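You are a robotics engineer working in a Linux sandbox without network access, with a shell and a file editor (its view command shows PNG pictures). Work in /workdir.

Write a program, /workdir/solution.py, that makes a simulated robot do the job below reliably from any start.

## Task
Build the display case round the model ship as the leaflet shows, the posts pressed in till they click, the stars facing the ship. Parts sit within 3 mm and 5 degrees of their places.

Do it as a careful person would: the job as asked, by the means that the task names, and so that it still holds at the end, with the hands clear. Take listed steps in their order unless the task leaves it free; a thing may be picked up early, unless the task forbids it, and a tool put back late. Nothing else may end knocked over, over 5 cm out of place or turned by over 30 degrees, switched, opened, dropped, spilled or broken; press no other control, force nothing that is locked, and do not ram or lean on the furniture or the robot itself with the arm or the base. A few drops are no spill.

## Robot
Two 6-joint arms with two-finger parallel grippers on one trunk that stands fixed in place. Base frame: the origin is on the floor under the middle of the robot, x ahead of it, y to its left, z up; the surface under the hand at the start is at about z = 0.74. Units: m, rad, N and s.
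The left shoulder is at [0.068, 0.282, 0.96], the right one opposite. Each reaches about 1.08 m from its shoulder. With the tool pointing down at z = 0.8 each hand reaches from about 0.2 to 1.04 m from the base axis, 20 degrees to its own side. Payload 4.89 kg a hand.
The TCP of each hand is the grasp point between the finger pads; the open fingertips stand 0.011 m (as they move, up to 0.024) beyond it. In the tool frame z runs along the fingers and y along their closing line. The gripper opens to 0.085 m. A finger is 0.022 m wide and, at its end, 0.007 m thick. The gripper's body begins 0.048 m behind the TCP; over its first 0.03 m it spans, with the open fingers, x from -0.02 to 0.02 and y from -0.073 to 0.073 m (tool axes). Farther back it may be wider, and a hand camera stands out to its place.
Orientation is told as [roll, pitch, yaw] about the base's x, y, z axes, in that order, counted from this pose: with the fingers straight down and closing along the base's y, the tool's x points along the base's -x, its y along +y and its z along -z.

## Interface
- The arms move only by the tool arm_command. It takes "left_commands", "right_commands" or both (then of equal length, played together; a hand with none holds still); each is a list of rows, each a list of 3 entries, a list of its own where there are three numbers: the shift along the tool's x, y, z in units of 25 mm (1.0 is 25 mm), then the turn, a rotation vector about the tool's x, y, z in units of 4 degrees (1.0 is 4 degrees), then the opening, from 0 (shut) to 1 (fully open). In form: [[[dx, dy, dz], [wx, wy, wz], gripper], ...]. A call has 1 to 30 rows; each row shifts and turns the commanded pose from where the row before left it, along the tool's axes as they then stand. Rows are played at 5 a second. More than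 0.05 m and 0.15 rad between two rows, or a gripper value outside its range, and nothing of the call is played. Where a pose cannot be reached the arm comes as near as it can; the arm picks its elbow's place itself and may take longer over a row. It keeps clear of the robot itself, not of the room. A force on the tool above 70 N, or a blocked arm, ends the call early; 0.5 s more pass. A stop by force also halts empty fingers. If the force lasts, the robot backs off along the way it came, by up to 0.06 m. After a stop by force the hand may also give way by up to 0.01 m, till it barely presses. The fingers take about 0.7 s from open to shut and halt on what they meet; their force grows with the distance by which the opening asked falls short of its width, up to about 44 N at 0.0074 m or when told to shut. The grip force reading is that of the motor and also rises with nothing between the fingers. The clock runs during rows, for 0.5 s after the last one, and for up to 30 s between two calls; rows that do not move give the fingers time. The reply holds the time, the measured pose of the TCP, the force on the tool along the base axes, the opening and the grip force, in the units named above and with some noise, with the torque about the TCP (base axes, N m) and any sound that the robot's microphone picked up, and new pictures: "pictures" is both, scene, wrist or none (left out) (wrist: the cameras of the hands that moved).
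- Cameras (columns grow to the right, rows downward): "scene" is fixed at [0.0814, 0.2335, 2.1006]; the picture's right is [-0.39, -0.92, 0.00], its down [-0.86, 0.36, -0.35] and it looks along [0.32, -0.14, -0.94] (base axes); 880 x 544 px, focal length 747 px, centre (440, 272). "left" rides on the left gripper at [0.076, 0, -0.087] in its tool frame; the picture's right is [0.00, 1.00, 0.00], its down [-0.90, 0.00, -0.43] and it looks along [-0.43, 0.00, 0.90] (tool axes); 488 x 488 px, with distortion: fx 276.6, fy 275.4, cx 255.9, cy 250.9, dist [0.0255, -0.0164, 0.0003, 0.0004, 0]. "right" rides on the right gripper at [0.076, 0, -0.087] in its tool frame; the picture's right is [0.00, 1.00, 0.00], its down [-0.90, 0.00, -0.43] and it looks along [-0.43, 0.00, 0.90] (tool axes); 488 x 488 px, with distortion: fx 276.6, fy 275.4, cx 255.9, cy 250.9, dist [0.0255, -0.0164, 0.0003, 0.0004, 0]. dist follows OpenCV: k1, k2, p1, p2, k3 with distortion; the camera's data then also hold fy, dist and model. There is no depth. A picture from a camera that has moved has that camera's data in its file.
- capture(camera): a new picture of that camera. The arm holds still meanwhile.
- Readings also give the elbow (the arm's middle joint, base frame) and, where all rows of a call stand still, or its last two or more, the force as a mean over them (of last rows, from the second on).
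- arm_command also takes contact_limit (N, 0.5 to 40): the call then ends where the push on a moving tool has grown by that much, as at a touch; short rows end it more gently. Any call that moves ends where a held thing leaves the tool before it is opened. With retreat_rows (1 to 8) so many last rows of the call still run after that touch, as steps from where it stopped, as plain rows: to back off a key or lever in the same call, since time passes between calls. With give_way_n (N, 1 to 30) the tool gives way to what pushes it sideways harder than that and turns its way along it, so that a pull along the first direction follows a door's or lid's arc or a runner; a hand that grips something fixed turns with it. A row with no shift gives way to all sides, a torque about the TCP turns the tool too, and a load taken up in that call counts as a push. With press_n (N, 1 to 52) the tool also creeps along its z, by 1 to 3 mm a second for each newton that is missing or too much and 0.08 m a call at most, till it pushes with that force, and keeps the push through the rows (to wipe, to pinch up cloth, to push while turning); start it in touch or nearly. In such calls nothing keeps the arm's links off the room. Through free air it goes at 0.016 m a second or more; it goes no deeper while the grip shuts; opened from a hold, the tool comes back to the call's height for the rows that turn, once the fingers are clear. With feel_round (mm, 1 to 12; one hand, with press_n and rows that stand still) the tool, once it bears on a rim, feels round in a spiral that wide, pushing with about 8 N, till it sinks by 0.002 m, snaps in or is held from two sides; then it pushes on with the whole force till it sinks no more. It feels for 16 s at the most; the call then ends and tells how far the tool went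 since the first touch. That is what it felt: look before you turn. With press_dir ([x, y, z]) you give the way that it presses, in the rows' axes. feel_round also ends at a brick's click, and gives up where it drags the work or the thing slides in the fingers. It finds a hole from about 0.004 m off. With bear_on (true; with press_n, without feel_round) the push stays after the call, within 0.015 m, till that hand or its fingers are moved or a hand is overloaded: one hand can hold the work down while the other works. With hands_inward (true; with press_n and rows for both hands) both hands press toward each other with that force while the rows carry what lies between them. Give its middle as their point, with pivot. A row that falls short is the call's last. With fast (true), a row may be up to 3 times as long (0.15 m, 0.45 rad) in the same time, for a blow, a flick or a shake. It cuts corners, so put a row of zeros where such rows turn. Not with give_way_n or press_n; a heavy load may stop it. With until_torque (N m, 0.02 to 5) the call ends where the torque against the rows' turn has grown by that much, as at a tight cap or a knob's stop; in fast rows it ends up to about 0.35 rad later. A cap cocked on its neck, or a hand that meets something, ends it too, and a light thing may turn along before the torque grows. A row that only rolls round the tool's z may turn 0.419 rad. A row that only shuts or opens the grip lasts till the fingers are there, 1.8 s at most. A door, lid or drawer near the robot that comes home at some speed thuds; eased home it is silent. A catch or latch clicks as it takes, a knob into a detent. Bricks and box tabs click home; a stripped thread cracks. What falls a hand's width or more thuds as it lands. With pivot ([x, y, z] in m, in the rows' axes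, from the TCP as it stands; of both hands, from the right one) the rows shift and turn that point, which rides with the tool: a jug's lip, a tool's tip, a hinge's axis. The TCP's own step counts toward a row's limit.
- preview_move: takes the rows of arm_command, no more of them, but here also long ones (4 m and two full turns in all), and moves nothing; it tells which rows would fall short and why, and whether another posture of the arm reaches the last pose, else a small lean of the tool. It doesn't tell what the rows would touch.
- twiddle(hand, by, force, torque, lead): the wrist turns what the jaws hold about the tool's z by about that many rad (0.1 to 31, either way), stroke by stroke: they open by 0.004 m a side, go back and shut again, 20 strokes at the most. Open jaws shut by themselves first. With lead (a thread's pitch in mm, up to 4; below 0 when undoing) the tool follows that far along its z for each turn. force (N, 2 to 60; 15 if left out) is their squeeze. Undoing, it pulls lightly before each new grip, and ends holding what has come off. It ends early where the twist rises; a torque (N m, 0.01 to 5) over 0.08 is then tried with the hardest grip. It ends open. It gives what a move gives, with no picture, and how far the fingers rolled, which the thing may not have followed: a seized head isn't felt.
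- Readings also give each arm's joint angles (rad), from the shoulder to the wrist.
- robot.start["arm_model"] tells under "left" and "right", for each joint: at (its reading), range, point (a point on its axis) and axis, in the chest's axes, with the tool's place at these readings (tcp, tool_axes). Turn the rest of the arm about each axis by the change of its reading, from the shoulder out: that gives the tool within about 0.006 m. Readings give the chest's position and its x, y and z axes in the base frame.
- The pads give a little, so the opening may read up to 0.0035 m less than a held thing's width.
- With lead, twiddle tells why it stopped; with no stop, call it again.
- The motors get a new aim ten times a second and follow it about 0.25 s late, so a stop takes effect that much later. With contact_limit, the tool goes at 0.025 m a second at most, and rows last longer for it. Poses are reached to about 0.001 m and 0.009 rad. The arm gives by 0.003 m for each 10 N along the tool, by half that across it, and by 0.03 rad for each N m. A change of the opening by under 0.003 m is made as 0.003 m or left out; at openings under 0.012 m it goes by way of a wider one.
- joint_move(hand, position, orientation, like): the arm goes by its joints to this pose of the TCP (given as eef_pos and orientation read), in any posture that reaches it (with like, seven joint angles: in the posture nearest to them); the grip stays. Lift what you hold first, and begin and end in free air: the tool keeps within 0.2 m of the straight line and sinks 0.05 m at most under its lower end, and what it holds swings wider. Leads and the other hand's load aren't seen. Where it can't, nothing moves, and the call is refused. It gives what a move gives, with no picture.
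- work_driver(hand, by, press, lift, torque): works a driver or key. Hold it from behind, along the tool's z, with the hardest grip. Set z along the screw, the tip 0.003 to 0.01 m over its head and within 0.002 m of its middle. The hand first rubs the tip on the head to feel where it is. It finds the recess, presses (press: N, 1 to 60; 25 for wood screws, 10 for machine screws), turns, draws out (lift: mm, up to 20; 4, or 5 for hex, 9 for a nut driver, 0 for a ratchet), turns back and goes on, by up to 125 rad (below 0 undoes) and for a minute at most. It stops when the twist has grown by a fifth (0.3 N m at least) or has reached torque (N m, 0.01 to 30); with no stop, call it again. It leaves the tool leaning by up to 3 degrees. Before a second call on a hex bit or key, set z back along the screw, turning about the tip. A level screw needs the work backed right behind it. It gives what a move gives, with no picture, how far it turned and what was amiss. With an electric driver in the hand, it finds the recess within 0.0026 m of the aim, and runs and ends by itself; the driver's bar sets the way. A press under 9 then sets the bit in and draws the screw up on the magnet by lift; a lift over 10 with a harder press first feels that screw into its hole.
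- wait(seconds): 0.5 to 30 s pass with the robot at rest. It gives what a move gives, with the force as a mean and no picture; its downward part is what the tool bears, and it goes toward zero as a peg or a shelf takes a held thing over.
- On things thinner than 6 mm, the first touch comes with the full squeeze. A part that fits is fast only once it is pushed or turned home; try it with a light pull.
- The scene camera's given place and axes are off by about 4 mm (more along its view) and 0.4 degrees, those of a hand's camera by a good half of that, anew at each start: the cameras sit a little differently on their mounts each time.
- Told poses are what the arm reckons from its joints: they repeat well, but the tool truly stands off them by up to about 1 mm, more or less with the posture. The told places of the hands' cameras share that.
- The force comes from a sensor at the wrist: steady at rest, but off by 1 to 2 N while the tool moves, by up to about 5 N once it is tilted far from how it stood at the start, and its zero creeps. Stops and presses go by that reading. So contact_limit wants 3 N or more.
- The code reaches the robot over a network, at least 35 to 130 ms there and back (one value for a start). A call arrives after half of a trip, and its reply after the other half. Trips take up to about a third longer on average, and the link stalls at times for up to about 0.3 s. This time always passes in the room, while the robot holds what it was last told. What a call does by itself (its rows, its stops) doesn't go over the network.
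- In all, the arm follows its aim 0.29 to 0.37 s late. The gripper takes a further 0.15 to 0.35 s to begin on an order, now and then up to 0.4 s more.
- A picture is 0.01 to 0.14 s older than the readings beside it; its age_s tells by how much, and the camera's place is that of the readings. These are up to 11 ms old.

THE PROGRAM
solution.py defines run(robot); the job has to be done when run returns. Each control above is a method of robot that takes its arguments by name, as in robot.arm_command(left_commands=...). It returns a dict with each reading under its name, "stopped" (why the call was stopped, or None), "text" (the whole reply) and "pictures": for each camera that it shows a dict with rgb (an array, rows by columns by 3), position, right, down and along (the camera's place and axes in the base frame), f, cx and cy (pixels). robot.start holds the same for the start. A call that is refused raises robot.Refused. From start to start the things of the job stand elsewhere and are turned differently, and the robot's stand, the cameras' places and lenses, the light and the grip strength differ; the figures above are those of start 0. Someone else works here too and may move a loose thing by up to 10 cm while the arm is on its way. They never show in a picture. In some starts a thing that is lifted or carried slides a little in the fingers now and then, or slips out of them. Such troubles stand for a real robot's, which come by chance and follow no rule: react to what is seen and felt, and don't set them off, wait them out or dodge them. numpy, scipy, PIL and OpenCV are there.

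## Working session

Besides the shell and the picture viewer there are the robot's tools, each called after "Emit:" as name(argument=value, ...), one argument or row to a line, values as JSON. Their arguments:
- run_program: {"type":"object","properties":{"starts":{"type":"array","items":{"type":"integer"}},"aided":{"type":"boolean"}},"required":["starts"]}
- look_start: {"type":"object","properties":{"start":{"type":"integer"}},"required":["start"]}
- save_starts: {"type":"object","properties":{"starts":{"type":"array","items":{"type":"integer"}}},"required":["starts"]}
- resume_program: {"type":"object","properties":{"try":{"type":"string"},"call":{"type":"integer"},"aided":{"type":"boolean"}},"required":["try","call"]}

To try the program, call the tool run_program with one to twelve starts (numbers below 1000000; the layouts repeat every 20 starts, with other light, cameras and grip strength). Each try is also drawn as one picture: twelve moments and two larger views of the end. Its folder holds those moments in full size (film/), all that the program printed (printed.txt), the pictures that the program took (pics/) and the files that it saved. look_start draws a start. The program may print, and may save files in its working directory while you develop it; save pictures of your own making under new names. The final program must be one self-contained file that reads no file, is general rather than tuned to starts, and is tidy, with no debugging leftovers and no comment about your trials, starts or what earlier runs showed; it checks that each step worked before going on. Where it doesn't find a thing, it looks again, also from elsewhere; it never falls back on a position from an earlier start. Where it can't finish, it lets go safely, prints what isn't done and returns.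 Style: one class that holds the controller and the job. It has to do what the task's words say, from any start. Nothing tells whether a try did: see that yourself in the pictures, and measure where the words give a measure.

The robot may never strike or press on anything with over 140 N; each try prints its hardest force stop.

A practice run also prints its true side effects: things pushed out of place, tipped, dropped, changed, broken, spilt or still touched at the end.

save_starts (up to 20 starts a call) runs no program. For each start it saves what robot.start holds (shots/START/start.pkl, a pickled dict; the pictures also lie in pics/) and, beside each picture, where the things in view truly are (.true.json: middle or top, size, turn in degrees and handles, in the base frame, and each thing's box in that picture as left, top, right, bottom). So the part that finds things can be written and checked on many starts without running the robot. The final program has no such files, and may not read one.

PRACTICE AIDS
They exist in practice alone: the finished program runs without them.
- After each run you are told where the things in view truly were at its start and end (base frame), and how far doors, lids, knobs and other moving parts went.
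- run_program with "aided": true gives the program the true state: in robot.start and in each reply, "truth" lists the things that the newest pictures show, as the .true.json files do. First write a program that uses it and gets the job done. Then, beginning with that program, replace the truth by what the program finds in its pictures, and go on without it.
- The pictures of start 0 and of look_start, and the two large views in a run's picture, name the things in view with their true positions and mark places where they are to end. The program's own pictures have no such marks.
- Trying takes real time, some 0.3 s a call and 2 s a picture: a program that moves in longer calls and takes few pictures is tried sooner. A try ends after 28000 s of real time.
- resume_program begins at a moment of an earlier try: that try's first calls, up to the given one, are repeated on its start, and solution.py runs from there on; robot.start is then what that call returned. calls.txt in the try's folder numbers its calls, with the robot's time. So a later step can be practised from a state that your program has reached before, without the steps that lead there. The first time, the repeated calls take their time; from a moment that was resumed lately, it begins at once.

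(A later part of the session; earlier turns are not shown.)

```bash
cd /workdir; for d in runs/041_start*; do echo "=== $d"; grep -E "DROP|LOST|FOUND|DRAWN|STAND|!!" $d/log.txt | cut -c1-260; tail -1 $d/printed.txt; done
```

```text
=== runs/041_start0
 419.3 c220 v38 DROP left panel [19.1 2.2 1.1]
 419.3 c220 v38 !! the left panel was dropped (forced)
 419.3 c220 v38 LOST left panel [([0.625, -0.086, 0.818], 0.0, 0), ([0.603, 0.225, 0.794], -90.0, 0)]
 470.4 c241 v48 FOUND left panel q 0.73 4 views, on board [-25.0 225.9 0.6 0.0 -0.2 -0.3] err [0.2 -0.1 0.4] yaw -0.4 tilt 0.2/0
 546.4 c274 v52 DROP front panel [27.7 5.3 3.2]
 546.4 c274 v52 !! the front panel was dropped (forced)
 546.4 c274 v52 LOST front panel [([0.735, 0.225, 0.766], -90.0, 111)]
 597.8 c295 v62 FOUND front panel q 0.77 4 views, on board [148.8 225.7 2.1 0.1 -69.4 0.1] err [-0.0 -0.6 0.7] yaw 0.0 tilt 69.4/111
 684.6 c351 v62 DRAWN front panel 0.07 ['[106.6 225.6 37.9 0.1]', '[106.6 365.6 37.9 0.1]', '[-260.0 365.6 37.9 0.1]', '[-260.0 280.0 37.9 -0.1]']
 684.6 c351 v62 !! the front panel lay where no hand could take it
 684.6 c351 v62 LOST front panel [([0.392, 0.274, 0.741], -90.0, 90)]
 733.2 c372 v72 FOUND front panel q 0.79 4 views, on board [-192.1 274.0 -3.6 0.1 -92.4 0.0] err [-0.7 -0.8 2.2] yaw 1.3 tilt 92.4/90
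 733.2 c372 v72 STAND UP front panel [-237.1 273.9]
 780.0 c392 v72 !! the front panel was not between the fingers
 780.0 c392 v72 LOST front panel [([0.47, 0.272, 0.749], -91.0, 99)]
 832.0 c413 v82 FOUND front panel q 0.82 4 views, on board [-202.3 273.7 -6.8 1.0 80.5 -0.9] err [0.5 -0.2 0.4] yaw 0.6 tilt 80.5/99
 866.8 c431 v82 DRAWN front panel 0.07 ['[-157.9 272.7 20.6 -1.4]', '[-157.9 272.7 20.6 -1.4]', '[-260.0 272.7 20.6 -1.4]', '[-260.0 268.8 20.6 -0.1]']
 866.8 c431 v82 !! the front panel lay where no hand could take it
 866.8 c431 v82 LOST front panel [([0.386, 0.269, 0.741], -86.0, 90)]
 916.4 c452 v92 FOUND front panel q 0.89 4 views, on board [-287.0 266.3 -6.9 -2.9 90.1 3.0] err [0.3 -0.5 0.8] yaw -40.8 tilt 90.1/90
 916.4 c452 v92 STAND UP front panel [-242.0 269.3]
1037.7 c497 v93 !! the front panel was stood up and put back in its rack
1037.7 c497 v93 LOST front panel [([0.654, 0.225, 0.794], -90.0, 0)]
1089.6 c518 v103 FOUND front panel q 0.70 4 views, on board [25.6 225.7 0.5 0.1 0.0 179.9] err [-0.0 -0.4 0.3] yaw -0.1 tilt 0.1/0
The display case is built.
=== runs/041_start1
 320.8 c171 v32 DROP starry panel [35.4 -6.5 -1.5]
 320.8 c171 v32 !! the starry panel was dropped (forced)
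 320.8 c171 v32 LOST starry panel [([0.845, 0.228, 0.818], -91.0, 0)]
 371.2 c192 v42 FOUND starry panel q 0.92 4 views, on board [67.8 228.3 24.3 -0.1 -0.1 -0.8] err [0.4 0.3 0.3] yaw 0.3 tilt 0.1/0
 451.0 c230 v46 DROP right panel [30.8 -4.4 -1.7]
 451.0 c230 v46 !! the right panel was dropped (forced)
 451.0 c230 v46 LOST right panel [([0.729, 0.231, 0.808], -90.0, 37), ([0.754, 0.225, 0.794], -90.0, 2)]
 500.5 c251 v56 FOUND right panel q 0.67 4 views, on board [-71.5 231.9 20.6 0.7 33.7 0.2] err [2.1 0.1 -1.0] yaw 0.5 tilt 33.8/37
 500.5 c251 v56 !! the right panel lay where no hand could take it
 500.5 c251 v56 LOST right panel [([0.729, 0.231, 0.808], -90.0, 37), ([0.754, 0.225, 0.794], -90.0, 2)]
 556.7 c271 v66 FOUND right panel q 0.67 4 views, on board [-71.2 231.4 22.5 0.1 33.5 0.0] err [2.3 0.1 1.0] yaw 0.1 tilt 33.5/37
 608.9 c303 v66 DRAWN right panel 0.07 ['[-46.4 231.3 80.0 -0.1]', '[-46.4 231.3 80.0 -0.1]', '[-260.0 231.3 80.0 -0.1]', '[-260.0 230.9 80.0 0.1]']
 608.9 c303 v66 !! the right panel lay where no hand could take it
 608.9 c303 v66 LOST right panel [([0.729, 0.231, 0.808], -90.0, 37), ([0.754, 0.225, 0.794], -90.0, 2)]
 716.5 c348 v88 FOUND right panel q 0.70 4 views, on board [-75.5 231.5 22.6 0.1 37.0 -0.0] err [0.2 0.2 -0.5] yaw 0.1 tilt 37.0/37
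 716.5 c348 v88 !! the right panel lay where no hand could take it
 716.5 c348 v88 LOST right panel [([0.729, 0.231, 0.808], -90.0, 37), ([0.754, 0.225, 0.794], -90.0, 2)]
 772.9 c368 v98 FOUND right panel q 0.65 4 views, on board [-75.5 231.3 22.8 0.1 36.9 -0.0] err [0.2 0.0 -0.3] yaw 0.1 tilt 36.9/37
 772.9 c368 v98 !! the right panel lay where no hand could take it
 772.9 c368 v98 LOST right panel [([0.729, 0.231, 0.808], -90.0, 37), ([0.754, 0.225, 0.794], -90.0, 2)]
 829.0 c388 v108 FOUND right panel q 0.70 4 views, on board [-75.6 231.7 22.6 0.2 37.0 -0.0] err [0.1 0.3 -0.4] yaw 0.1 tilt 37.0/37
 829.0 c388 v108 !! the right panel lay where no hand could take it
 841.6 c390 v108 LOST right panel [([0.729, 0.231, 0.808], -90.0, 37), ([0.754, 0.225, 0.794], -90.0, 2)]
 890.5 c410 v118 FOUND right panel q 0.70 4 views, on board [-75.5 231.2 22.6 -0.0 37.0 -0.0] err [0.3 -0.0 -0.5] yaw 0.0 tilt 37.0/37
 890.5 c410 v118 !! the right panel lay where no hand could take it
 903.0 c412 v118 LOST right panel [([0.729, 0.231, 0.808], -90.0, 37), ([0.754, 0.225, 0.794], -90.0, 2)]
 951.2 c432 v128 FOUND right panel q 0.70 4 views, on board [-75.6 231.4 22.5 0.0 37.0 -0.0] err [0.2 0.1 -0.6] yaw 0.1 tilt 37.0/37
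 951.2 c432 v128 !! the right panel lay where no hand could take it
 963.3 c434 v128 LOST right panel [([0.729, 0.231, 0.808], -90.0, 37), ([0.754, 0.225, 0.794], -90.0, 2)]
1011.8 c454 v138 FOUND right panel q 0.69 4 views, on board [-75.5 231.4 22.5 0.0 37.0 -0.0] err [0.2 0.1 -0.5] yaw 0.1 tilt 37.0/37
1011.8 c454 v138 !! the right panel lay where no hand could take it
1024.3 c456 v138 LOST right panel [([0.729, 0.231, 0.808], -90.0, 37), ([0.754, 0.225, 0.794], -90.0, 2)]
1072.2 c476 v148 FOUND right panel q 0.70 4 views, on board [-75.6 231.4 22.7 -0.1 37.1 -0.1] err [0.2 0.2 -0.4] yaw -0.0 tilt 37.1/37
1072.2 c476 v148 !! the right panel lay where no hand could take it
1085.3 c478 v148 LOST right panel [([0.729, 0.231, 0.808], -90.0, 37), ([0.754, 0.225, 0.794], -90.0, 2)]
1133.7 c498 v158 FOUND right panel q 0.71 4 views, on board [-75.7 231.7 22.6 0.1 37.0 0.0] err [0.1 0.3 -0.5] yaw 0.1 tilt 37.0/37
1133.7 c498 v158 !! the right panel lay where no hand could take it
1145.8 c500 v158 LOST right panel [([0.729, 0.231, 0.808], -90.0, 37), ([0.754, 0.225, 0.794], -90.0, 2)]
1193.5 c520 v168 FOUND right panel q 0.71 4 views, on board [-75.3 231.6 22.5 0.1 36.9 -0.1] err [0.3 0.3 -0.5] yaw -0.0 tilt 36.9/37
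1193.5 c520 v168 !! the right panel lay where no hand could take it
1206.2 c522 v168 LOST right panel [([0.729, 0.231, 0.808], -90.0, 37), ([0.754, 0.225, 0.794], -90.0, 2)]
1253.4 c542 v178 FOUND right panel q 0.70 4 views, on board [-75.5 231.2 22.4 0.1 36.9 -0.0] err [0.3 -0.1 -0.6] yaw 0.0 tilt 36.9/37
1253.4 c542 v178 !! the right panel lay where no hand could take it
1253.4 c542 v178 LOST right panel [([0.729, 0.231, 0.808], -90.0, 37), ([0.754, 0.225, 0.794], -90.0, 2)]
1309.4 c562 v188 FOUND right panel q 0.70 4 views, on board [-75.5 231.4 22.7 -0.0 37.0 -0.0] err [0.2 0.2 -0.4] yaw 0.0 tilt 37.0/37
1309.4 c562 v188 !! the right panel lay where no hand could take it
Not done: right panel, left panel, front panel, cover
=== runs/041_start10
 323.6 c174 v32 DROP starry panel [26.1 -3.5 1.6]
 323.6 c174 v32 !! the starry panel was dropped (forced)
 323.6 c174 v32 LOST starry panel [([0.849, 0.224, 0.818], -90.0, 0)]
 374.3 c195 v42 FOUND starry panel q 0.85 4 views, on board [70.9 224.9 23.6 -0.1 -0.2 -0.4] err [0.0 0.3 -1.0] yaw -0.4 tilt 0.2/0
 450.8 c229 v46 DROP right panel [23.8 -2.7 -2.0]
 450.8 c229 v46 !! the right panel was dropped (forced)
 450.8 c229 v46 LOST right panel [([0.702, 0.225, 0.794], -90.0, 2), ([0.753, 0.225, 0.794], -90.0, 0)]
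 501.1 c250 v56 FOUND right panel q 0.66 4 views, on board [-74.6 226.4 -0.7 0.7 -2.1 0.2] err [0.0 0.2 -1.3] yaw 0.2 tilt 2.2/2
 579.8 c286 v60 DROP left panel [12.6 2.4 2.1]
 579.8 c286 v60 !! the left panel was dropped (forced)
 579.8 c286 v60 LOST left panel [([0.774, -0.086, 0.818], 0.0, 0), ([0.753, 0.24, 0.794], -90.0, 0)]
 630.1 c307 v70 FOUND left panel q 0.61 4 views, on board [-25.0 241.6 -0.2 0.5 -0.1 -0.0] err [0.2 0.6 -0.8] yaw -0.0 tilt 0.5/0
 717.0 c349 v74 DROP front panel [26.3 -3.3 0.1]
 717.0 c349 v74 !! the front panel was dropped (forced)
 717.0 c349 v74 LOST front panel [([0.75, 0.225, 0.774], -90.0, 90)]
 769.3 c370 v84 FOUND front panel q 0.68 4 views, on board [-73.5 226.6 24.3 0.0 86.8 0.0] err [-0.3 0.9 1.2] yaw 0.1 tilt 86.8/90
 824.9 c405 v84 DRAWN front panel 0.07 ['[-28.6 226.6 46.8 -0.0]', '[-28.6 226.6 46.8 -0.0]', '[-260.0 226.6 46.8 -0.0]', '[-260.0 226.6 46.8 -0.0]']
 824.9 c405 v84 !! the front panel lay where no hand could take it
 824.9 c405 v84 LOST front panel [([0.524, 0.226, 0.741], -90.0, 90)]
 873.6 c426 v94 FOUND front panel q 0.76 4 views, on board [-298.8 227.2 -7.2 -0.1 88.1 -0.0] err [0.5 0.6 1.7] yaw -3.2 tilt 88.1/90
 873.6 c426 v94 STAND UP front panel [-253.8 227.2]
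 992.6 c471 v95 !! the front panel was stood up and put back in its rack
 992.6 c471 v95 LOST front panel [([0.804, 0.224, 0.794], -90.0, 0)]
1044.6 c492 v105 FOUND front panel q 0.75 4 views, on board [26.1 225.8 -0.7 0.4 0.6 -179.9] err [0.2 0.8 -1.3] yaw 0.1 tilt 0.4/0
The display case is built.
=== runs/041_start11
 110.6 c53 v18 !! the ship did not go in
 344.2 c190 v33 DROP starry panel [29.0 5.6 3.0]
 344.2 c190 v33 !! the starry panel was dropped (forced)
 344.2 c190 v33 LOST starry panel [([0.9, 0.234, 0.761], -100.0, 109)]
 394.8 c211 v43 FOUND starry panel q 0.74 4 views, on board [80.1 242.1 27.6 6.8 109.7 -10.1] err [0.3 -0.4 -0.2] yaw 10.3 tilt 109.7/109
 394.8 c211 v43 !! the starry panel lay where no hand could take it
 394.8 c211 v43 LOST starry panel [([0.9, 0.234, 0.761], -100.0, 109)]
 453.3 c231 v53 FOUND starry panel q 0.78 4 views, on board [79.9 242.1 27.3 6.9 109.7 -10.0] err [0.1 -0.3 -0.5] yaw 10.0 tilt 109.7/109
 453.3 c231 v53 !! the starry panel lay where no hand could take it
 467.9 c233 v53 LOST starry panel [([0.9, 0.234, 0.761], -100.0, 109)]
 517.3 c253 v63 FOUND starry panel q 0.75 4 views, on board [80.2 242.0 27.2 7.0 109.7 -9.9] err [0.4 -0.4 -0.5] yaw 9.8 tilt 109.7/109
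 517.3 c253 v63 !! the starry panel lay where no hand could take it
 530.8 c255 v63 LOST starry panel [([0.9, 0.234, 0.761], -100.0, 109)]
 580.1 c275 v73 FOUND starry panel q 0.77 4 views, on board [80.1 242.1 27.4 6.8 109.7 -10.0] err [0.3 -0.3 -0.4] yaw 10.3 tilt 109.7/109
 580.1 c275 v73 !! the starry panel lay where no hand could take it
 593.6 c277 v73 LOST starry panel [([0.9, 0.234, 0.761], -100.0, 109)]
 643.0 c297 v83 FOUND starry panel q 0.76 4 views, on board [80.2 242.2 27.3 6.9 109.7 -9.9] err [0.4 -0.3 -0.4] yaw 9.9 tilt 109.7/109
 643.0 c297 v83 !! the starry panel lay where no hand could take it
 657.3 c299 v83 LOST starry panel [([0.9, 0.234, 0.761], -100.0, 109)]
 706.6 c319 v93 FOUND starry panel q 0.80 4 views, on board [80.1 242.0 27.4 6.9 109.7 -9.9] err [0.3 -0.5 -0.3] yaw 10.1 tilt 109.7/109
 706.6 c319 v93 !! the starry panel lay where no hand could take it
 721.1 c321 v93 LOST starry panel [([0.9, 0.234, 0.761], -100.0, 109)]
 770.2 c341 v103 FOUND starry panel q 0.77 4 views, on board [80.0 242.1 27.4 6.9 109.8 -9.9] err [0.2 -0.3 -0.4] yaw 9.9 tilt 109.8/109
 770.2 c341 v103 !! the starry panel lay where no hand could take it
 784.4 c343 v103 LOST starry panel [([0.9, 0.234, 0.761], -100.0, 109)]
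 834.4 c363 v113 FOUND starry panel q 0.80 4 views, on board [79.9 242.2 27.2 6.9 109.7 -10.0] err [0.1 -0.2 -0.5] yaw 10.2 tilt 109.7/109
 834.4 c363 v113 !! the starry panel lay where no hand could take it
 849.7 c365 v113 LOST starry panel [([0.9, 0.234, 0.761], -100.0, 109)]
 899.9 c385 v123 FOUND starry panel q 0.78 4 views, on board [80.1 242.0 27.1 6.9 109.7 -9.9] err [0.3 -0.4 -0.7] yaw 9.9 tilt 109.7/109
 899.9 c385 v123 !! the starry panel lay where no hand could take it
 913.7 c387 v123 LOST starry panel [([0.9, 0.234, 0.761], -100.0, 109)]
 963.2 c407 v133 FOUND starry panel q 0.78 4 views, on board [80.0 242.2 27.1 6.9 109.7 -10.0] err [0.2 -0.2 -0.6] yaw 10.1 tilt 109.7/109
 963.2 c407 v133 !! the starry panel lay where no hand could take it
 977.7 c409 v133 LOST starry panel [([0.9, 0.234, 0.761], -100.0, 109)]
1027.0 c429 v143 FOUND starry panel q 0.79 4 views, on board [80.4 242.0 27.2 6.8 109.6 -9.9] err [0.6 -0.5 -0.5] yaw 10.2 tilt 109.6/109
1027.0 c429 v143 !! the starry panel lay where no hand could take it
1041.8 c431 v143 LOST starry panel [([0.9, 0.234, 0.761], -100.0, 109)]
1091.8 c451 v153 FOUND starry panel q 0.78 4 views, on board [80.2 241.9 27.3 6.9 109.7 -9.9] err [0.3 -0.5 -0.5] yaw 9.9 tilt 109.7/109
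1091.8 c451 v153 !! the starry panel lay where no hand could take it
1105.6 c453 v153 LOST starry panel [([0.9, 0.234, 0.761], -100.0, 109)]
1155.6 c473 v163 FOUND starry panel q 0.78 4 views, on board [80.2 242.1 27.2 6.9 109.7 -10.0] err [0.4 -0.4 -0.5] yaw 10.2 tilt 109.7/109
1155.6 c473 v163 !! the starry panel lay where no hand could take it
Not done: starry panel, right panel, left panel, front panel, cover
=== runs/041_start2
 384.5 c204 v35 DROP right panel [22.2 6.7 -0.2]
 384.5 c204 v35 !! the right panel was dropped (forced)
 384.5 c204 v35 LOST right panel [([0.653, 0.225, 0.794], -90.0, 0), ([0.729, 0.225, 0.807], -90.0, 37)]
 436.2 c225 v45 FOUND right panel q 0.66 4 views, on board [-22.4 225.6 23.2 0.4 33.5 0.2] err [2.0 -0.2 1.8] yaw 0.3 tilt 33.5/37
 511.7 c269 v45 DRAWN right panel 0.02 ['[2.2 195.4 80.8 -0.6]', '[2.2 315.4 80.8 -0.6]', '[-260.3 315.4 80.8 -0.6]', '[-260.0 250.0 80.8 -0.1]']
 511.7 c269 v45 !! the right panel lay where no hand could take it
 511.7 c269 v45 LOST right panel [([0.452, 0.2, 0.794], -72.0, 2), ([0.514, 0.299, 0.793], -73.0, 16)]
 629.9 c314 v67 FOUND right panel q 0.79 4 views, on board [-226.9 295.6 1.4 -2.3 15.6 16.8] err [-0.4 0.0 -0.3] yaw -0.3 tilt 15.8/16
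 655.8 c322 v68 !! the right panel could not be reached for something in the way
 655.8 c322 v68 LOST right panel [([0.452, 0.2, 0.794], -72.0, 2), ([0.514, 0.3, 0.793], -73.0, 11)]
 708.5 c343 v78 FOUND right panel q 0.77 4 views, on board [-223.3 297.2 1.0 -1.7 11.5 16.4] err [0.1 -0.3 0.1] yaw -0.7 tilt 11.5/11
 743.0 c353 v79 !! the right panel was not between the fingers
 748.5 c355 v79 LOST right panel [([0.447, 0.198, 0.794], -72.0, 0), ([0.512, 0.299, 0.794], -74.0, 9)]
 802.2 c376 v89 FOUND right panel q 0.75 4 views, on board [-224.1 297.2 1.4 -1.2 9.5 16.1] err [-0.1 0.1 -0.2] yaw 0.0 tilt 9.6/9
 837.7 c387 v90 !! the right panel was not between the fingers
 843.2 c389 v90 LOST right panel [([0.447, 0.198, 0.794], -72.0, 0), ([0.512, 0.299, 0.794], -75.0, 8)]
 897.3 c410 v100 FOUND right panel q 0.68 4 views, on board [-222.5 297.6 0.9 -1.0 7.9 14.7] err [0.2 0.1 -0.5] yaw -0.4 tilt 7.9/8
 929.1 c422 v101 !! the right panel was not between the fingers
 934.0 c424 v101 LOST right panel [([0.447, 0.198, 0.794], -72.0, 0), ([0.512, 0.299, 0.794], -77.0, 5)]
 987.6 c445 v111 FOUND right panel q 0.73 4 views, on board [-221.3 298.5 0.8 -0.9 5.7 13.1] err [-0.2 0.6 -0.4] yaw -0.0 tilt 5.8/5
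1028.8 c456 v112 !! the right panel was not between the fingers
1028.8 c456 v112 LOST right panel [([0.446, 0.197, 0.794], -72.0, 0), ([0.511, 0.299, 0.794], -77.0, 4)]
1084.1 c477 v122 FOUND right panel q 0.64 4 views, on board [-221.6 298.4 1.2 -0.4 4.0 12.5] err [-0.7 -0.0 0.0] yaw -0.6 tilt 4.0/4
< truncated lines 170-303 >
...7], -90.0, 37)]
 890.2 c428 v89 FOUND right panel q 0.79 4 views, on board [-25.5 225.5 22.6 -0.0 37.1 -0.1] err [-0.7 -0.1 0.0] yaw -0.2 tilt 37.1/37
 890.2 c428 v89 !! the right panel lay where no hand could take it
 890.2 c428 v89 LOST right panel [([0.654, 0.225, 0.794], -90.0, 0), ([0.73, 0.225, 0.807], -90.0, 37)]
 949.8 c448 v99 FOUND right panel q 0.81 4 views, on board [-27.8 225.5 22.7 0.0 38.8 -0.0] err [-1.9 -0.1 -0.8] yaw -0.1 tilt 38.8/37
 949.8 c448 v99 !! the right panel lay where no hand could take it
 963.2 c450 v99 LOST right panel [([0.654, 0.225, 0.794], -90.0, 0), ([0.73, 0.225, 0.807], -90.0, 37)]
1014.1 c470 v109 FOUND right panel q 0.79 4 views, on board [-25.8 225.5 22.4 0.0 37.1 -0.1] err [-1.0 -0.1 -0.2] yaw -0.2 tilt 37.1/37
1014.1 c470 v109 !! the right panel lay where no hand could take it
1027.6 c472 v109 LOST right panel [([0.654, 0.225, 0.794], -90.0, 0), ([0.73, 0.225, 0.807], -90.0, 37)]
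1078.5 c492 v119 FOUND right panel q 0.78 4 views, on board [-27.5 225.4 23.4 -0.1 38.8 -0.1] err [-1.6 -0.1 -0.0] yaw -0.2 tilt 38.8/37
1078.5 c492 v119 !! the right panel lay where no hand could take it
1091.9 c494 v119 LOST right panel [([0.654, 0.225, 0.794], -90.0, 0), ([0.73, 0.225, 0.807], -90.0, 37)]
1143.2 c514 v129 FOUND right panel q 0.79 4 views, on board [-27.9 225.4 23.2 0.1 38.9 0.2] err [-2.0 -0.1 -0.2] yaw 0.2 tilt 38.9/37
1143.2 c514 v129 !! the right panel lay where no hand could take it
1156.0 c516 v129 LOST right panel [([0.654, 0.225, 0.794], -90.0, 0), ([0.73, 0.225, 0.807], -90.0, 37)]
1207.0 c536 v139 FOUND right panel q 0.80 4 views, on board [-25.8 225.1 22.4 -0.0 37.1 0.0] err [-1.0 -0.4 -0.2] yaw -0.1 tilt 37.1/37
1207.0 c536 v139 !! the right panel lay where no hand could take it
1219.2 c538 v139 LOST right panel [([0.654, 0.225, 0.794], -90.0, 0), ([0.73, 0.225, 0.807], -90.0, 37)]
1269.6 c558 v149 FOUND right panel q 0.80 4 views, on board [-27.8 225.7 23.5 0.1 39.1 0.0] err [-1.8 0.1 -0.1] yaw 0.0 tilt 39.1/37
1269.6 c558 v149 !! the right panel lay where no hand could take it
1282.5 c560 v149 LOST right panel [([0.654, 0.225, 0.794], -90.0, 0), ([0.73, 0.225, 0.807], -90.0, 37)]
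1332.9 c580 v159 FOUND right panel q 0.82 4 views, on board [-26.0 225.4 22.6 -0.1 37.2 -0.2] err [-1.1 -0.0 -0.1] yaw -0.3 tilt 37.2/37
1332.9 c580 v159 !! the right panel lay where no hand could take it
1345.7 c582 v159 LOST right panel [([0.654, 0.225, 0.794], -90.0, 0), ([0.73, 0.225, 0.807], -90.0, 37)]
1396.1 c602 v169 FOUND right panel q 0.81 4 views, on board [-25.6 225.2 22.1 -0.1 36.9 -0.1] err [-0.9 -0.3 -0.5] yaw -0.2 tilt 36.9/37
1396.1 c602 v169 !! the right panel lay where no hand could take it
1408.7 c604 v169 LOST right panel [([0.654, 0.225, 0.794], -90.0, 0), ([0.73, 0.225, 0.807], -90.0, 37)]
1459.4 c624 v179 FOUND right panel q 0.81 4 views, on board [-27.7 225.4 23.3 -0.1 38.8 -0.1] err [-1.8 -0.1 -0.1] yaw -0.2 tilt 38.8/37
1459.4 c624 v179 !! the right panel lay where no hand could take it
1472.1 c626 v179 LOST right panel [([0.654, 0.225, 0.794], -90.0, 0), ([0.73, 0.225, 0.807], -90.0, 37)]
1522.8 c646 v189 FOUND right panel q 0.84 4 views, on board [-25.7 225.2 22.2 -0.2 36.9 -0.1] err [-1.0 -0.2 -0.3] yaw -0.2 tilt 36.9/37
1522.8 c646 v189 !! the right panel lay where no hand could take it
1535.6 c648 v189 LOST right panel [([0.654, 0.225, 0.794], -90.0, 0), ([0.73, 0.225, 0.807], -90.0, 37)]
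1586.4 c668 v199 FOUND right panel q 0.81 4 views, on board [-25.6 225.2 22.6 -0.1 37.2 -0.1] err [-0.7 -0.2 -0.0] yaw -0.2 tilt 37.2/37
1586.4 c668 v199 !! the right panel lay where no hand could take it
1599.4 c670 v199 LOST right panel [([0.654, 0.225, 0.794], -90.0, 0), ([0.73, 0.225, 0.807], -90.0, 37)]
1650.1 c690 v209 FOUND right panel q 0.80 4 views, on board [-25.7 225.3 22.3 -0.2 36.9 -0.0] err [-0.9 -0.1 -0.3] yaw -0.2 tilt 37.0/37
1650.1 c690 v209 !! the right panel lay where no hand could take it
Not done: right panel, left panel, front panel, cover
=== runs/041_start6
  96.8 c44 v17 !! the ship slipped out of the fingers
  96.8 c44 v17 LOST ship [([0.628, 0.311, 0.764], 153.0, 0)]
 143.1 c65 v27 FOUND ship q 0.82 4 views, on board [-142.2 307.7 0.8 -0.2 -0.1 -27.2] err [-0.2 -0.3 -0.3] yaw -0.2 tilt 0.3/0
 299.8 c144 v38 !! the back right post slipped out of the fingers
 299.8 c144 v38 LOST back right post [([0.829, 0.086, 0.817], -90.0, 0), ([0.717, 0.086, 0.817], -90.0, 0), ([0.789, -0.137, 0.806], -90.0, 1), ([0.678, -0.345, 0.808], -90.0, 0)]
 349.9 c165 v48 FOUND back right post q 0.83 4 views, on board [11.2 -137.6 13.4 0.0 -0.1 -89.4] err [0.2 0.8 0.5] yaw 0.7 tilt 0.1/0
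 514.5 c246 v58 !! the right panel slipped out of the fingers
 514.5 c246 v58 LOST right panel [([0.704, 0.226, 0.794], -90.0, 1), ([0.753, 0.225, 0.794], -90.0, 0)]
 567.0 c267 v68 FOUND right panel q 0.64 4 views, on board [-75.5 226.8 -0.1 0.1 0.6 0.1] err [-0.6 -0.1 -0.5] yaw 0.2 tilt 0.6/0
 650.9 c305 v72 DROP left panel [34.0 2.7 -1.6]
 650.9 c305 v72 !! the left panel was dropped (forced)
 650.9 c305 v72 LOST left panel [([0.772, -0.085, 0.818], 0.0, 0), ([0.752, 0.218, 0.794], -90.0, 2)]
 703.8 c326 v82 FOUND left panel q 0.65 4 views, on board [-33.6 218.7 -0.3 0.2 3.6 0.2] err [-5.3 -0.1 -0.8] yaw 0.3 tilt 3.6/2
 787.9 c364 v86 DROP front panel [27.2 -6.3 0.7]
 787.9 c364 v86 !! the front panel was dropped (forced)
 787.9 c364 v86 LOST front panel [([0.793, 0.216, 0.818], -89.0, 0)]
 841.9 c385 v96 FOUND front panel q 0.69 4 views, on board [15.3 217.0 24.1 -0.1 -0.1 1.3] err [-0.3 0.5 -0.3] yaw 0.3 tilt 0.2/0
The display case is built.
=== runs/041_start7
 404.9 c220 v35 DROP right panel [23.9 4.6 -0.5]
 404.9 c220 v35 !! the right panel was dropped (forced)
 404.9 c220 v35 LOST right panel [([0.702, 0.225, 0.794], -90.0, 2), ([0.727, 0.23, 0.808], -90.0, 37)]
 456.2 c241 v45 FOUND right panel q 0.65 4 views, on board [149.7 379.8 8.9 -10.3 -34.1 -3.1] err [176.2 158.0 -13.9] yaw 0.1 tilt 35.6/37
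 469.1 c244 v46 !! the right panel is not where it was
 469.1 c244 v46 LOST right panel [([0.702, 0.225, 0.794], -90.0, 2), ([0.727, 0.23, 0.808], -90.0, 37)]
 819.0 c374 v108 !! the right panel is nowhere to be seen
 819.0 c374 v108 LOST right panel [([0.702, 0.225, 0.794], -90.0, 2), ([0.727, 0.23, 0.808], -90.0, 37)]
 874.9 c393 v117 FOUND right panel q 0.68 4 views, on board [292.3 384.4 1.7 -62.0 34.9 153.2] err [315.8 174.2 -28.6] yaw -1.9 tilt 49.6/37
 901.3 c404 v118 !! the right panel was not between the fingers
 901.3 c404 v118 LOST right panel [([0.702, 0.225, 0.794], -90.0, 2), ([0.727, 0.23, 0.808], -90.0, 37)]
1252.7 c534 v180 !! the right panel is nowhere to be seen
1252.7 c534 v180 LOST right panel [([0.702, 0.225, 0.794], -90.0, 2), ([0.727, 0.23, 0.808], -90.0, 37)]
1559.2 c648 v234 !! the right panel is nowhere to be seen
1569.6 c650 v234 LOST right panel [([0.702, 0.225, 0.794], -90.0, 2), ([0.727, 0.23, 0.808], -90.0, 37)]
1620.3 c669 v243 FOUND right panel q 0.63 4 views, on board [293.3 389.4 0.3 -61.5 32.6 153.7] err [316.7 178.2 -29.3] yaw -3.1 tilt 48.5/37
1633.1 c672 v244 !! the right panel is not where it was
1633.1 c672 v244 LOST right panel [([0.702, 0.225, 0.794], -90.0, 2), ([0.727, 0.23, 0.808], -90.0, 37)]
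1769.0 c723 v269 FOUND right panel q 0.66 4 views, on board [-40.6 180.1 17.1 -76.8 55.1 55.8] err [10.5 -4.9 -42.0] yaw 1.5 tilt 89.6/37
1769.0 c723 v269 !! the right panel lay where no hand could take it
1769.0 c723 v269 LOST right panel [([0.702, 0.225, 0.794], -90.0, 2), ([0.727, 0.23, 0.808], -90.0, 37)]
1826.7 c743 v279 FOUND right panel q 0.68 4 views, on board [-23.5 230.6 21.9 57.7 0.1 -170.4] err [0.5 0.6 -1.8] yaw 0.1 tilt 37.4/37
1826.7 c743 v279 !! the right panel lay where no hand could take it
1826.7 c743 v279 LOST right panel [([0.702, 0.225, 0.794], -90.0, 2), ([0.727, 0.23, 0.808], -90.0, 37)]
1884.2 c763 v289 FOUND right panel q 0.64 4 views, on board [-24.0 230.7 22.5 -57.5 -0.2 170.6] err [0.1 0.7 -1.1] yaw -0.1 tilt 37.3/37
1884.2 c763 v289 !! the right panel lay where no hand could take it
1884.2 c763 v289 LOST right panel [([0.702, 0.225, 0.794], -90.0, 2), ([0.727, 0.23, 0.808], -90.0, 37)]
1972.5 c795 v305 FOUND right panel q 0.69 4 views, on board [-24.2 230.6 22.7 57.3 0.1 -170.6] err [-0.0 0.6 -0.8] yaw 0.0 tilt 37.2/37
1972.5 c795 v305 !! the right panel lay where no hand could take it
1984.2 c797 v305 LOST right panel [([0.702, 0.225, 0.794], -90.0, 2), ([0.727, 0.23, 0.808], -90.0, 37)]
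2033.4 c817 v315 FOUND right panel q 0.65 4 views, on board [-24.0 230.6 23.0 57.3 0.0 -170.5] err [0.2 0.5 -0.6] yaw 0.1 tilt 37.1/37
2033.4 c817 v315 !! the right panel lay where no hand could take it
2045.7 c819 v315 LOST right panel [([0.702, 0.225, 0.794], -90.0, 2), ([0.727, 0.23, 0.808], -90.0, 37)]
2095.1 c839 v325 FOUND right panel q 0.65 4 views, on board [-24.1 230.8 22.7 57.3 0.0 -170.5] err [0.1 0.7 -0.9] yaw 0.1 tilt 37.2/37
2095.1 c839 v325 !! the right panel lay where no hand could take it
2107.8 c841 v325 LOST right panel [([0.702, 0.225, 0.794], -90.0, 2), ([0.727, 0.23, 0.808], -90.0, 37)]
2156.9 c861 v335 FOUND right panel q 0.69 4 views, on board [-24.1 230.5 22.8 -57.4 -0.0 170.6] err [0.0 0.5 -0.7] yaw -0.1 tilt 37.2/37
2156.9 c861 v335 !! the right panel lay where no hand could take it
Not done: right panel, left panel, front panel, cover
=== runs/041_start8
 363.8 c195 v35 DROP right panel [30.8 -3.3 0.3]
 363.8 c195 v35 !! the right panel was dropped (forced)
 363.8 c195 v35 LOST right panel [([0.603, 0.225, 0.794], -90.0, 0), ([0.65, 0.228, 0.818], -90.0, 0)]
 413.9 c216 v45 FOUND right panel q 0.78 4 views, on board [-28.4 228.0 23.9 -0.0 0.0 0.1] err [-0.2 0.2 -0.3] yaw 0.1 tilt 0.0/0
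 496.6 c255 v49 DROP left panel [19.6 -5.3 1.2]
 496.6 c255 v49 !! the left panel was dropped (forced)
 496.6 c255 v49 LOST left panel [([0.598, 0.22, 0.818], -91.0, 0), ([0.673, -0.086, 0.818], 0.0, 0)]
 546.9 c276 v59 FOUND left panel q 0.78 4 views, on board [-83.1 220.4 24.0 -0.1 1.9 -0.3] err [-1.5 0.6 -0.2] yaw 0.8 tilt 1.9/0
 623.5 c311 v63 DROP front panel [27.9 2.6 -4.9]
 623.5 c311 v63 !! the front panel was dropped (forced)
 623.5 c311 v63 LOST front panel [([0.659, 0.226, 0.774], -91.0, 90)]
 675.4 c332 v73 FOUND front panel q 0.79 4 views, on board [25.6 225.4 26.0 -0.8 -90.1 -0.7] err [-0.3 0.3 0.7] yaw -37.4 tilt 90.1/90
 731.1 c368 v73 DRAWN front panel 0.07 ['[-19.4 226.1 45.9 -0.9]', '[-19.4 226.1 45.9 -0.9]', '[-260.0 226.1 45.9 -0.9]', '[-260.0 223.4 45.9 0.1]']
 731.1 c368 v73 !! the front panel lay where no hand could take it
 731.1 c368 v73 LOST front panel [([0.426, 0.224, 0.741], -89.0, 90)]
 779.1 c389 v83 FOUND front panel q 0.90 4 views, on board [-207.1 225.6 -7.3 1.0 -89.9 1.2] err [0.1 0.4 0.6] yaw 35.0 tilt 89.9/90
 779.1 c389 v83 STAND UP front panel [-252.1 224.5]
 856.2 c422 v84 !! the front panel was stood up and put back in its rack
 856.2 c422 v84 LOST front panel [([0.704, 0.223, 0.794], -90.0, 0)]
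 908.8 c443 v94 FOUND front panel q 0.74 4 views, on board [25.8 223.2 0.0 -0.1 0.0 0.0] err [-0.0 0.6 -0.2] yaw 0.1 tilt 0.1/0
The display case is built.
=== runs/041_start9
 211.4 c106 v24 !! the front left post did not go in
 338.5 c176 v33 DROP starry panel [16.6 5.6 -1.3]
 338.5 c176 v33 !! the starry panel was dropped (forced)
 338.5 c176 v33 LOST starry panel [([0.899, 0.226, 0.761], -98.0, 110)]
 390.6 c197 v43 FOUND starry panel q 0.77 4 views, on board [79.6 233.7 28.2 5.9 110.3 -8.9] err [-0.1 0.7 0.6] yaw 8.7 tilt 110.3/110
 390.6 c197 v43 !! the starry panel lay where no hand could take it
 390.6 c197 v43 LOST starry panel [([0.899, 0.226, 0.761], -98.0, 110)]
 450.3 c217 v53 FOUND starry panel q 0.81 4 views, on board [79.8 233.7 27.9 5.9 110.1 -8.8] err [0.1 0.7 0.4] yaw 8.6 tilt 110.1/110
 450.3 c217 v53 !! the starry panel lay where no hand could take it
 464.4 c219 v53 LOST starry panel [([0.899, 0.226, 0.761], -98.0, 110)]
 515.2 c239 v63 FOUND starry panel q 0.81 4 views, on board [79.7 233.4 28.1 5.9 110.1 -8.6] err [0.1 0.5 0.6] yaw 8.3 tilt 110.1/110
 515.2 c239 v63 !! the starry panel lay where no hand could take it
 529.9 c241 v63 LOST starry panel [([0.899, 0.226, 0.761], -98.0, 110)]
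 580.4 c261 v73 FOUND starry panel q 0.78 4 views, on board [79.9 233.4 27.9 5.9 110.1 -8.7] err [0.3 0.5 0.5] yaw 8.3 tilt 110.1/110
 580.4 c261 v73 !! the starry panel lay where no hand could take it
 594.0 c263 v73 LOST starry panel [([0.899, 0.226, 0.761], -98.0, 110)]
 645.3 c283 v83 FOUND starry panel q 0.83 4 views, on board [81.4 233.3 27.8 6.3 111.3 -8.2] err [1.4 0.5 -0.6] yaw 6.7 tilt 111.3/110
 645.3 c283 v83 !! the starry panel lay where no hand could take it
 659.7 c285 v83 LOST starry panel [([0.899, 0.226, 0.761], -98.0, 110)]
 710.6 c305 v93 FOUND starry panel q 0.82 4 views, on board [81.2 233.4 28.2 6.2 111.4 -8.4] err [1.2 0.5 -0.2] yaw 7.2 tilt 111.4/110
 710.6 c305 v93 !! the starry panel lay where no hand could take it
 724.7 c307 v93 LOST starry panel [([0.899, 0.226, 0.761], -98.0, 110)]
 775.6 c327 v103 FOUND starry panel q 0.83 4 views, on board [81.0 233.3 27.9 6.1 111.2 -8.3] err [1.1 0.6 -0.4] yaw 7.3 tilt 111.2/110
 775.6 c327 v103 !! the starry panel lay where no hand could take it
 788.6 c329 v103 LOST starry panel [([0.899, 0.226, 0.761], -98.0, 110)]
 839.1 c349 v113 FOUND starry panel q 0.82 4 views, on board [81.2 233.1 28.5 6.2 111.4 -8.4] err [1.1 0.3 0.1] yaw 7.0 tilt 111.5/110
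 839.1 c349 v113 !! the starry panel lay where no hand could take it
 854.0 c351 v113 LOST starry panel [([0.899, 0.226, 0.761], -98.0, 110)]
 905.7 c371 v123 FOUND starry panel q 0.84 4 views, on board [81.3 233.4 28.1 6.3 111.4 -8.4] err [1.3 0.5 -0.3] yaw 7.0 tilt 111.4/110
 905.7 c371 v123 !! the starry panel lay where no hand could take it
 921.0 c373 v123 LOST starry panel [([0.899, 0.226, 0.761], -98.0, 110)]
 972.4 c393 v133 FOUND starry panel q 0.81 4 views, on board [79.7 233.5 27.8 5.9 110.1 -8.7] err [0.1 0.6 0.3] yaw 8.3 tilt 110.1/110
 972.4 c393 v133 !! the starry panel lay where no hand could take it
 987.4 c395 v133 LOST starry panel [([0.899, 0.226, 0.761], -98.0, 110)]
1038.5 c415 v143 FOUND starry panel q 0.79 4 views, on board [79.8 233.7 28.3 6.0 110.2 -8.7] err [0.1 0.7 0.7] yaw 8.3 tilt 110.2/110
1038.5 c415 v143 !! the starry panel lay where no hand could take it
1053.6 c417 v143 LOST starry panel [([0.899, 0.226, 0.761], -98.0, 110)]
1105.0 c437 v153 FOUND starry panel q 0.77 4 views, on board [79.8 233.5 27.8 6.0 110.2 -8.6] err [0.1 0.7 0.2] yaw 8.1 tilt 110.2/110
1105.0 c437 v153 !! the starry panel lay where no hand could take it
1119.1 c439 v153 LOST starry panel [([0.899, 0.226, 0.761], -98.0, 110)]
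1170.0 c459 v163 FOUND starry panel q 0.80 4 views, on board [79.8 233.5 27.8 5.9 110.2 -8.7] err [0.1 0.7 0.3] yaw 8.4 tilt 110.1/110
1170.0 c459 v163 !! the starry panel lay where no hand could take it
Not done: starry panel, right panel, left panel, front panel, cover
```

```bash
cd /workdir; for d in runs/041_start0 runs/041_start3; do echo "=== $d"; awk '/STAND UP/{n++} n==1{print} /not between/{if(n==1) exit}' $d/log.txt | cut -c1-190; done; echo; grep -E "DROP|LOST|FOUND|DRAWN|STAND|!!" runs/041_start3/log.txt | cut -c1-220
```

```text
=== runs/041_start0
 733.2 c372 v72 STAND UP front panel [-237.1 273.9]
 750.3 c375 v72    tip {} False [-147.0 274.3 20.8] [-0.4, -0.1, 1.0] [60.1] left lean [-0.2 -4.8] yaw -90 
 753.3 c376 v72    tip {'stride': 0.002, 'touch': 3} True [-146.3 273.9 1.0] [0.2, 0.2, 1.7] [60.1] left lean [-0.1 -4.7] yaw -90 stopped in row 12 (left hand): the force on the tool changed
 754.8 c377 v72    rub [-250.6 274.4 13.0] [-0.1, -0.5, 0.7]
 756.3 c378 v72    rub [-231.9 273.7 12.7] [-0.3, 0.5, 0.7]
 757.8 c379 v72    rub [-215.4 274.0 12.6] [-2.8, 0.4, 4.3]
 761.1 c380 v72    rub [-211.8 274.0 12.6] [-2.7, 0.9, 4.1]
 762.7 c381 v72    rub [-210.7 273.9 27.9] [-5.3, -0.1, 1.3]
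 764.2 c382 v72    rub [-206.9 274.1 45.7] [-5.8, 0.4, 2.4]
 765.7 c383 v72    rub [-201.0 273.9 60.6] [-5.8, -1.4, 3.3]
 767.2 c384 v72    rub [-193.4 273.9 73.7] [-4.7, -1.8, 4.2]
 768.7 c385 v72    rub [-182.6 274.1 86.6] [-3.8, 1.1, 4.7]
 770.0 c386 v72    rub [-170.8 274.1 96.7] [-3.9, -0.5, 6.7]
 771.3 c387 v72    rub [-157.6 274.1 103.7] [-1.5, -0.2, 4.6]
 772.6 c388 v72    rub [-143.9 274.0 107.1] [-0.7, -0.9, 3.2]
 775.3 c389 v72    tip {'stride': 0.005, 'touch': 6} False [-32.5 273.7 56.3] [0.0, 0.2, 0.6] [60.1] left lean [-0.0 -0.3] yaw -90 
 780.0 c392 v72    tip {'stride': 0.015} False [-32.9 273.8 106.0] [-0.1, 0.4, 0.3] [16.1] left lean [-0.0 -0.3] yaw -90 
 780.0 c392 v72 !! the front panel was not between the fingers
=== runs/041_start3
 636.3 c308 v68 STAND UP left panel [-254.5 226.8]
 653.0 c311 v68    tip {} False [-164.5 227.1 20.5] [0.1, 0.2, 0.5] [60.5] left lean [0.2 -4.6] yaw -90 
 656.1 c312 v68    tip {'stride': 0.002, 'touch': 3} True [-163.9 227.2 1.0] [0.6, 0.0, 1.4] [60.5] left lean [0.2 -4.5] yaw -90 stopped in row 13 (left hand): the force on the tool changed 
 657.7 c313 v68    rub [-267.5 226.6 12.5] [-0.5, 0.7, 1.6]
 659.3 c314 v68    rub [-250.3 227.5 12.5] [-1.4, -0.5, 3.1]
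 661.0 c315 v68    rub [-231.7 226.7 12.6] [-0.4, -0.1, 0.9]
 662.5 c316 v68    rub [-215.4 227.0 12.3] [-1.7, -0.2, 3.3]
 665.9 c317 v68    rub [-210.8 227.0 12.2] [-4.8, 0.7, 1.9]
 667.4 c318 v68    rub [-210.1 227.2 28.1] [-6.2, 1.1, 0.3]
 669.0 c319 v68    rub [-207.0 226.9 45.5] [-6.5, 0.7, 1.6]
 670.6 c320 v68    rub [-200.6 227.0 61.3] [-6.0, 1.5, 3.1]
 671.9 c321 v68    rub [-192.9 227.0 74.3] [-5.3, -0.1, 3.3]
 673.5 c322 v68    rub [-182.9 226.9 86.4] [-4.0, -0.8, 4.0]
 675.0 c323 v68    rub [-170.1 227.3 96.7] [-3.0, 0.4, 4.8]
 676.4 c324 v68    rub [-156.6 227.3 103.2] [-0.8, -0.1, 2.5]
 677.8 c325 v68    rub [-141.9 226.7 105.8] [0.0, 0.3, 1.9]
 680.5 c326 v68    tip {'stride': 0.005, 'touch': 6} False [-31.1 226.8 55.5] [0.9, 0.4, 0.9] [60.5] left lean [0.0 -0.2] yaw -90 
 685.6 c329 v68    tip {'stride': 0.015} False [-31.1 226.8 105.8] [0.7, 0.7, -0.6] [16.0] left lean [0.0 -0.2] yaw -90 
 685.6 c329 v68 !! the left panel was not between the fingers

 416.8 c211 v38 DROP left panel [23.5 -3.2 0.0]
 416.8 c211 v38 !! the left panel was dropped (forced)
 416.8 c211 v38 LOST left panel [([0.6, 0.225, 0.774], -90.0, 90), ([0.624, -0.087, 0.818], 0.0, 0)]
 469.3 c232 v48 FOUND left panel q 0.68 4 views, on board [-65.6 226.2 25.0 0.2 89.2 0.6] err [8.2 0.5 0.6] yaw 33.0 tilt 89.2/90
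 469.3 c232 v48 !! the left panel lay where no hand could take it
 469.3 c232 v48 LOST left panel [([0.6, 0.225, 0.774], -90.0, 90), ([0.624, -0.087, 0.818], 0.0, 0)]
 527.7 c252 v58 FOUND left panel q 0.81 4 views, on board [-73.5 226.2 25.2 -0.1 89.1 0.0] err [0.2 0.4 0.9] yaw -4.6 tilt 89.1/90
 585.8 c287 v58 DRAWN left panel 0.07 ['[-28.5 226.3 45.9 0.0]', '[-28.5 226.3 45.9 0.0]', '[-260.0 226.3 45.9 0.0]', '[-260.0 226.0 45.9 -0.1]']
 585.8 c287 v58 !! the left panel lay where no hand could take it
 585.8 c287 v58 LOST left panel [([0.374, 0.226, 0.741], -90.0, 90), ([0.624, -0.087, 0.818], 0.0, 0)]
 636.3 c308 v68 FOUND left panel q 0.81 4 views, on board [-299.5 226.9 -5.3 1.4 90.1 1.3] err [0.2 0.3 2.6] yaw -85.3 tilt 90.1/90
 636.3 c308 v68 STAND UP left panel [-254.5 226.8]
 685.6 c329 v68 !! the left panel was not between the fingers
 685.6 c329 v68 LOST left panel [([0.498, 0.226, 0.75], -90.0, 90), ([0.624, -0.087, 0.818], 0.0, 0)]
 738.5 c350 v78 FOUND left panel q 0.77 4 views, on board [-85.8 226.7 2.0 -127.2 0.2 127.3] err [-0.1 0.0 1.0] yaw 54.8 tilt 90.0/90
 773.9 c368 v78 DRAWN left panel 0.07 ['[-130.8 226.7 22.0 -0.2]', '[-130.8 226.7 22.0 -0.2]', '[-260.0 226.7 22.0 -0.2]', '[-260.0 226.4 22.0 -0.1]']
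 773.9 c368 v78 !! the left panel lay where no hand could take it
 773.9 c368 v78 LOST left panel [([0.376, 0.226, 0.741], -90.0, 90), ([0.624, -0.087, 0.818], 0.0, 0)]
 824.3 c389 v88 FOUND left panel q 0.81 4 views, on board [-207.1 226.0 -5.5 -126.2 -1.7 126.2] err [0.6 -0.3 2.5] yaw 89.9 tilt 90.0/90
 824.3 c389 v88 STAND UP left panel [-252.1 226.2]
 949.3 c436 v89 !! the left panel was stood up and put back in its rack
 949.3 c436 v89 LOST left panel [([0.553, 0.224, 0.794], -90.0, 0), ([0.624, -0.087, 0.818], 0.0, 0)]
1001.8 c457 v99 FOUND left panel q 0.63 4 views, on board [-72.9 223.9 -0.1 -2.1 0.3 179.9] err [1.8 -0.7 -0.1] yaw -0.1 tilt 1.4/0
1085.0 c494 v103 DROP front panel [11.0 3.2 -0.4]
1085.0 c494 v103 !! the front panel was dropped (forced)
1085.0 c494 v103 LOST front panel [([0.608, 0.225, 0.774], -90.0, 90)]
1138.8 c515 v113 FOUND front panel q 0.72 4 views, on board [24.2 226.0 25.9 0.2 -90.1 0.0] err [-0.1 0.1 0.8] yaw 57.3 tilt 90.1/90
1195.6 c548 v113 DRAWN front panel 0.07 ['[-20.8 225.9 45.8 0.1]', '[-20.8 225.9 45.8 0.1]', '[-260.0 225.9 45.8 0.1]', '[-260.0 225.4 45.8 -0.1]']
1195.6 c548 v113 !! the front panel lay where no hand could take it
1195.6 c548 v113 LOST front panel [([0.527, 0.225, 0.768], -90.0, 113)]
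1245.3 c569 v123 FOUND front panel q 0.68 4 views, on board [-59.9 225.2 36.0 -0.1 -111.0 -0.1] err [-0.2 -0.4 0.9] yaw -0.2 tilt 111.0/113
1267.8 c578 v124 !! the front panel could not be reached for something in the way
1267.8 c578 v124 LOST front panel [([0.527, 0.225, 0.768], -90.0, 113)]
1324.3 c600 v134 FOUND front panel q 0.70 4 views, on board [-143.8 225.5 3.5 0.2 68.6 -0.0] err [-0.2 -0.3 0.9] yaw 0.2 tilt 68.6/113
1345.6 c607 v135 !! the front panel could not be reached for something in the way
1351.3 c609 v135 LOST front panel [([0.527, 0.225, 0.768], -90.0, 113)]
1403.5 c630 v145 FOUND front panel q 0.71 4 views, on board [-144.0 225.4 3.4 0.1 68.5 -0.0] err [-0.4 -0.4 0.8] yaw 0.1 tilt 68.5/113
1424.9 c637 v146 !! the front panel could not be reached for something in the way
1430.6 c639 v146 LOST front panel [([0.527, 0.225, 0.768], -90.0, 113)]
1482.3 c660 v156 FOUND front panel q 0.68 4 views, on board [-143.9 225.4 3.4 -0.0 68.7 -0.1] err [-0.3 -0.4 0.8] yaw -0.4 tilt 68.7/113
1507.1 c670 v157 !! the front panel could not be reached for something in the way
1512.8 c672 v157 LOST front panel [([0.527, 0.225, 0.768], -90.0, 113)]
1565.1 c693 v167 FOUND front panel q 0.69 4 views, on board [-144.2 225.2 3.6 -0.0 68.9 -0.1] err [-0.5 -0.6 0.8] yaw -0.3 tilt 68.9/113
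1622.0 c716 v169 !! the front panel was set down for a new grip
1622.0 c716 v169 LOST front panel [([0.653, 0.224, 0.794], 90.0, 180)]
1675.1 c737 v179 FOUND front panel q 0.75 4 views, on board [24.9 224.7 0.1 0.3 -0.1 -180.0] err [0.4 -0.1 0.1] yaw -0.0 tilt 0.2/180
```

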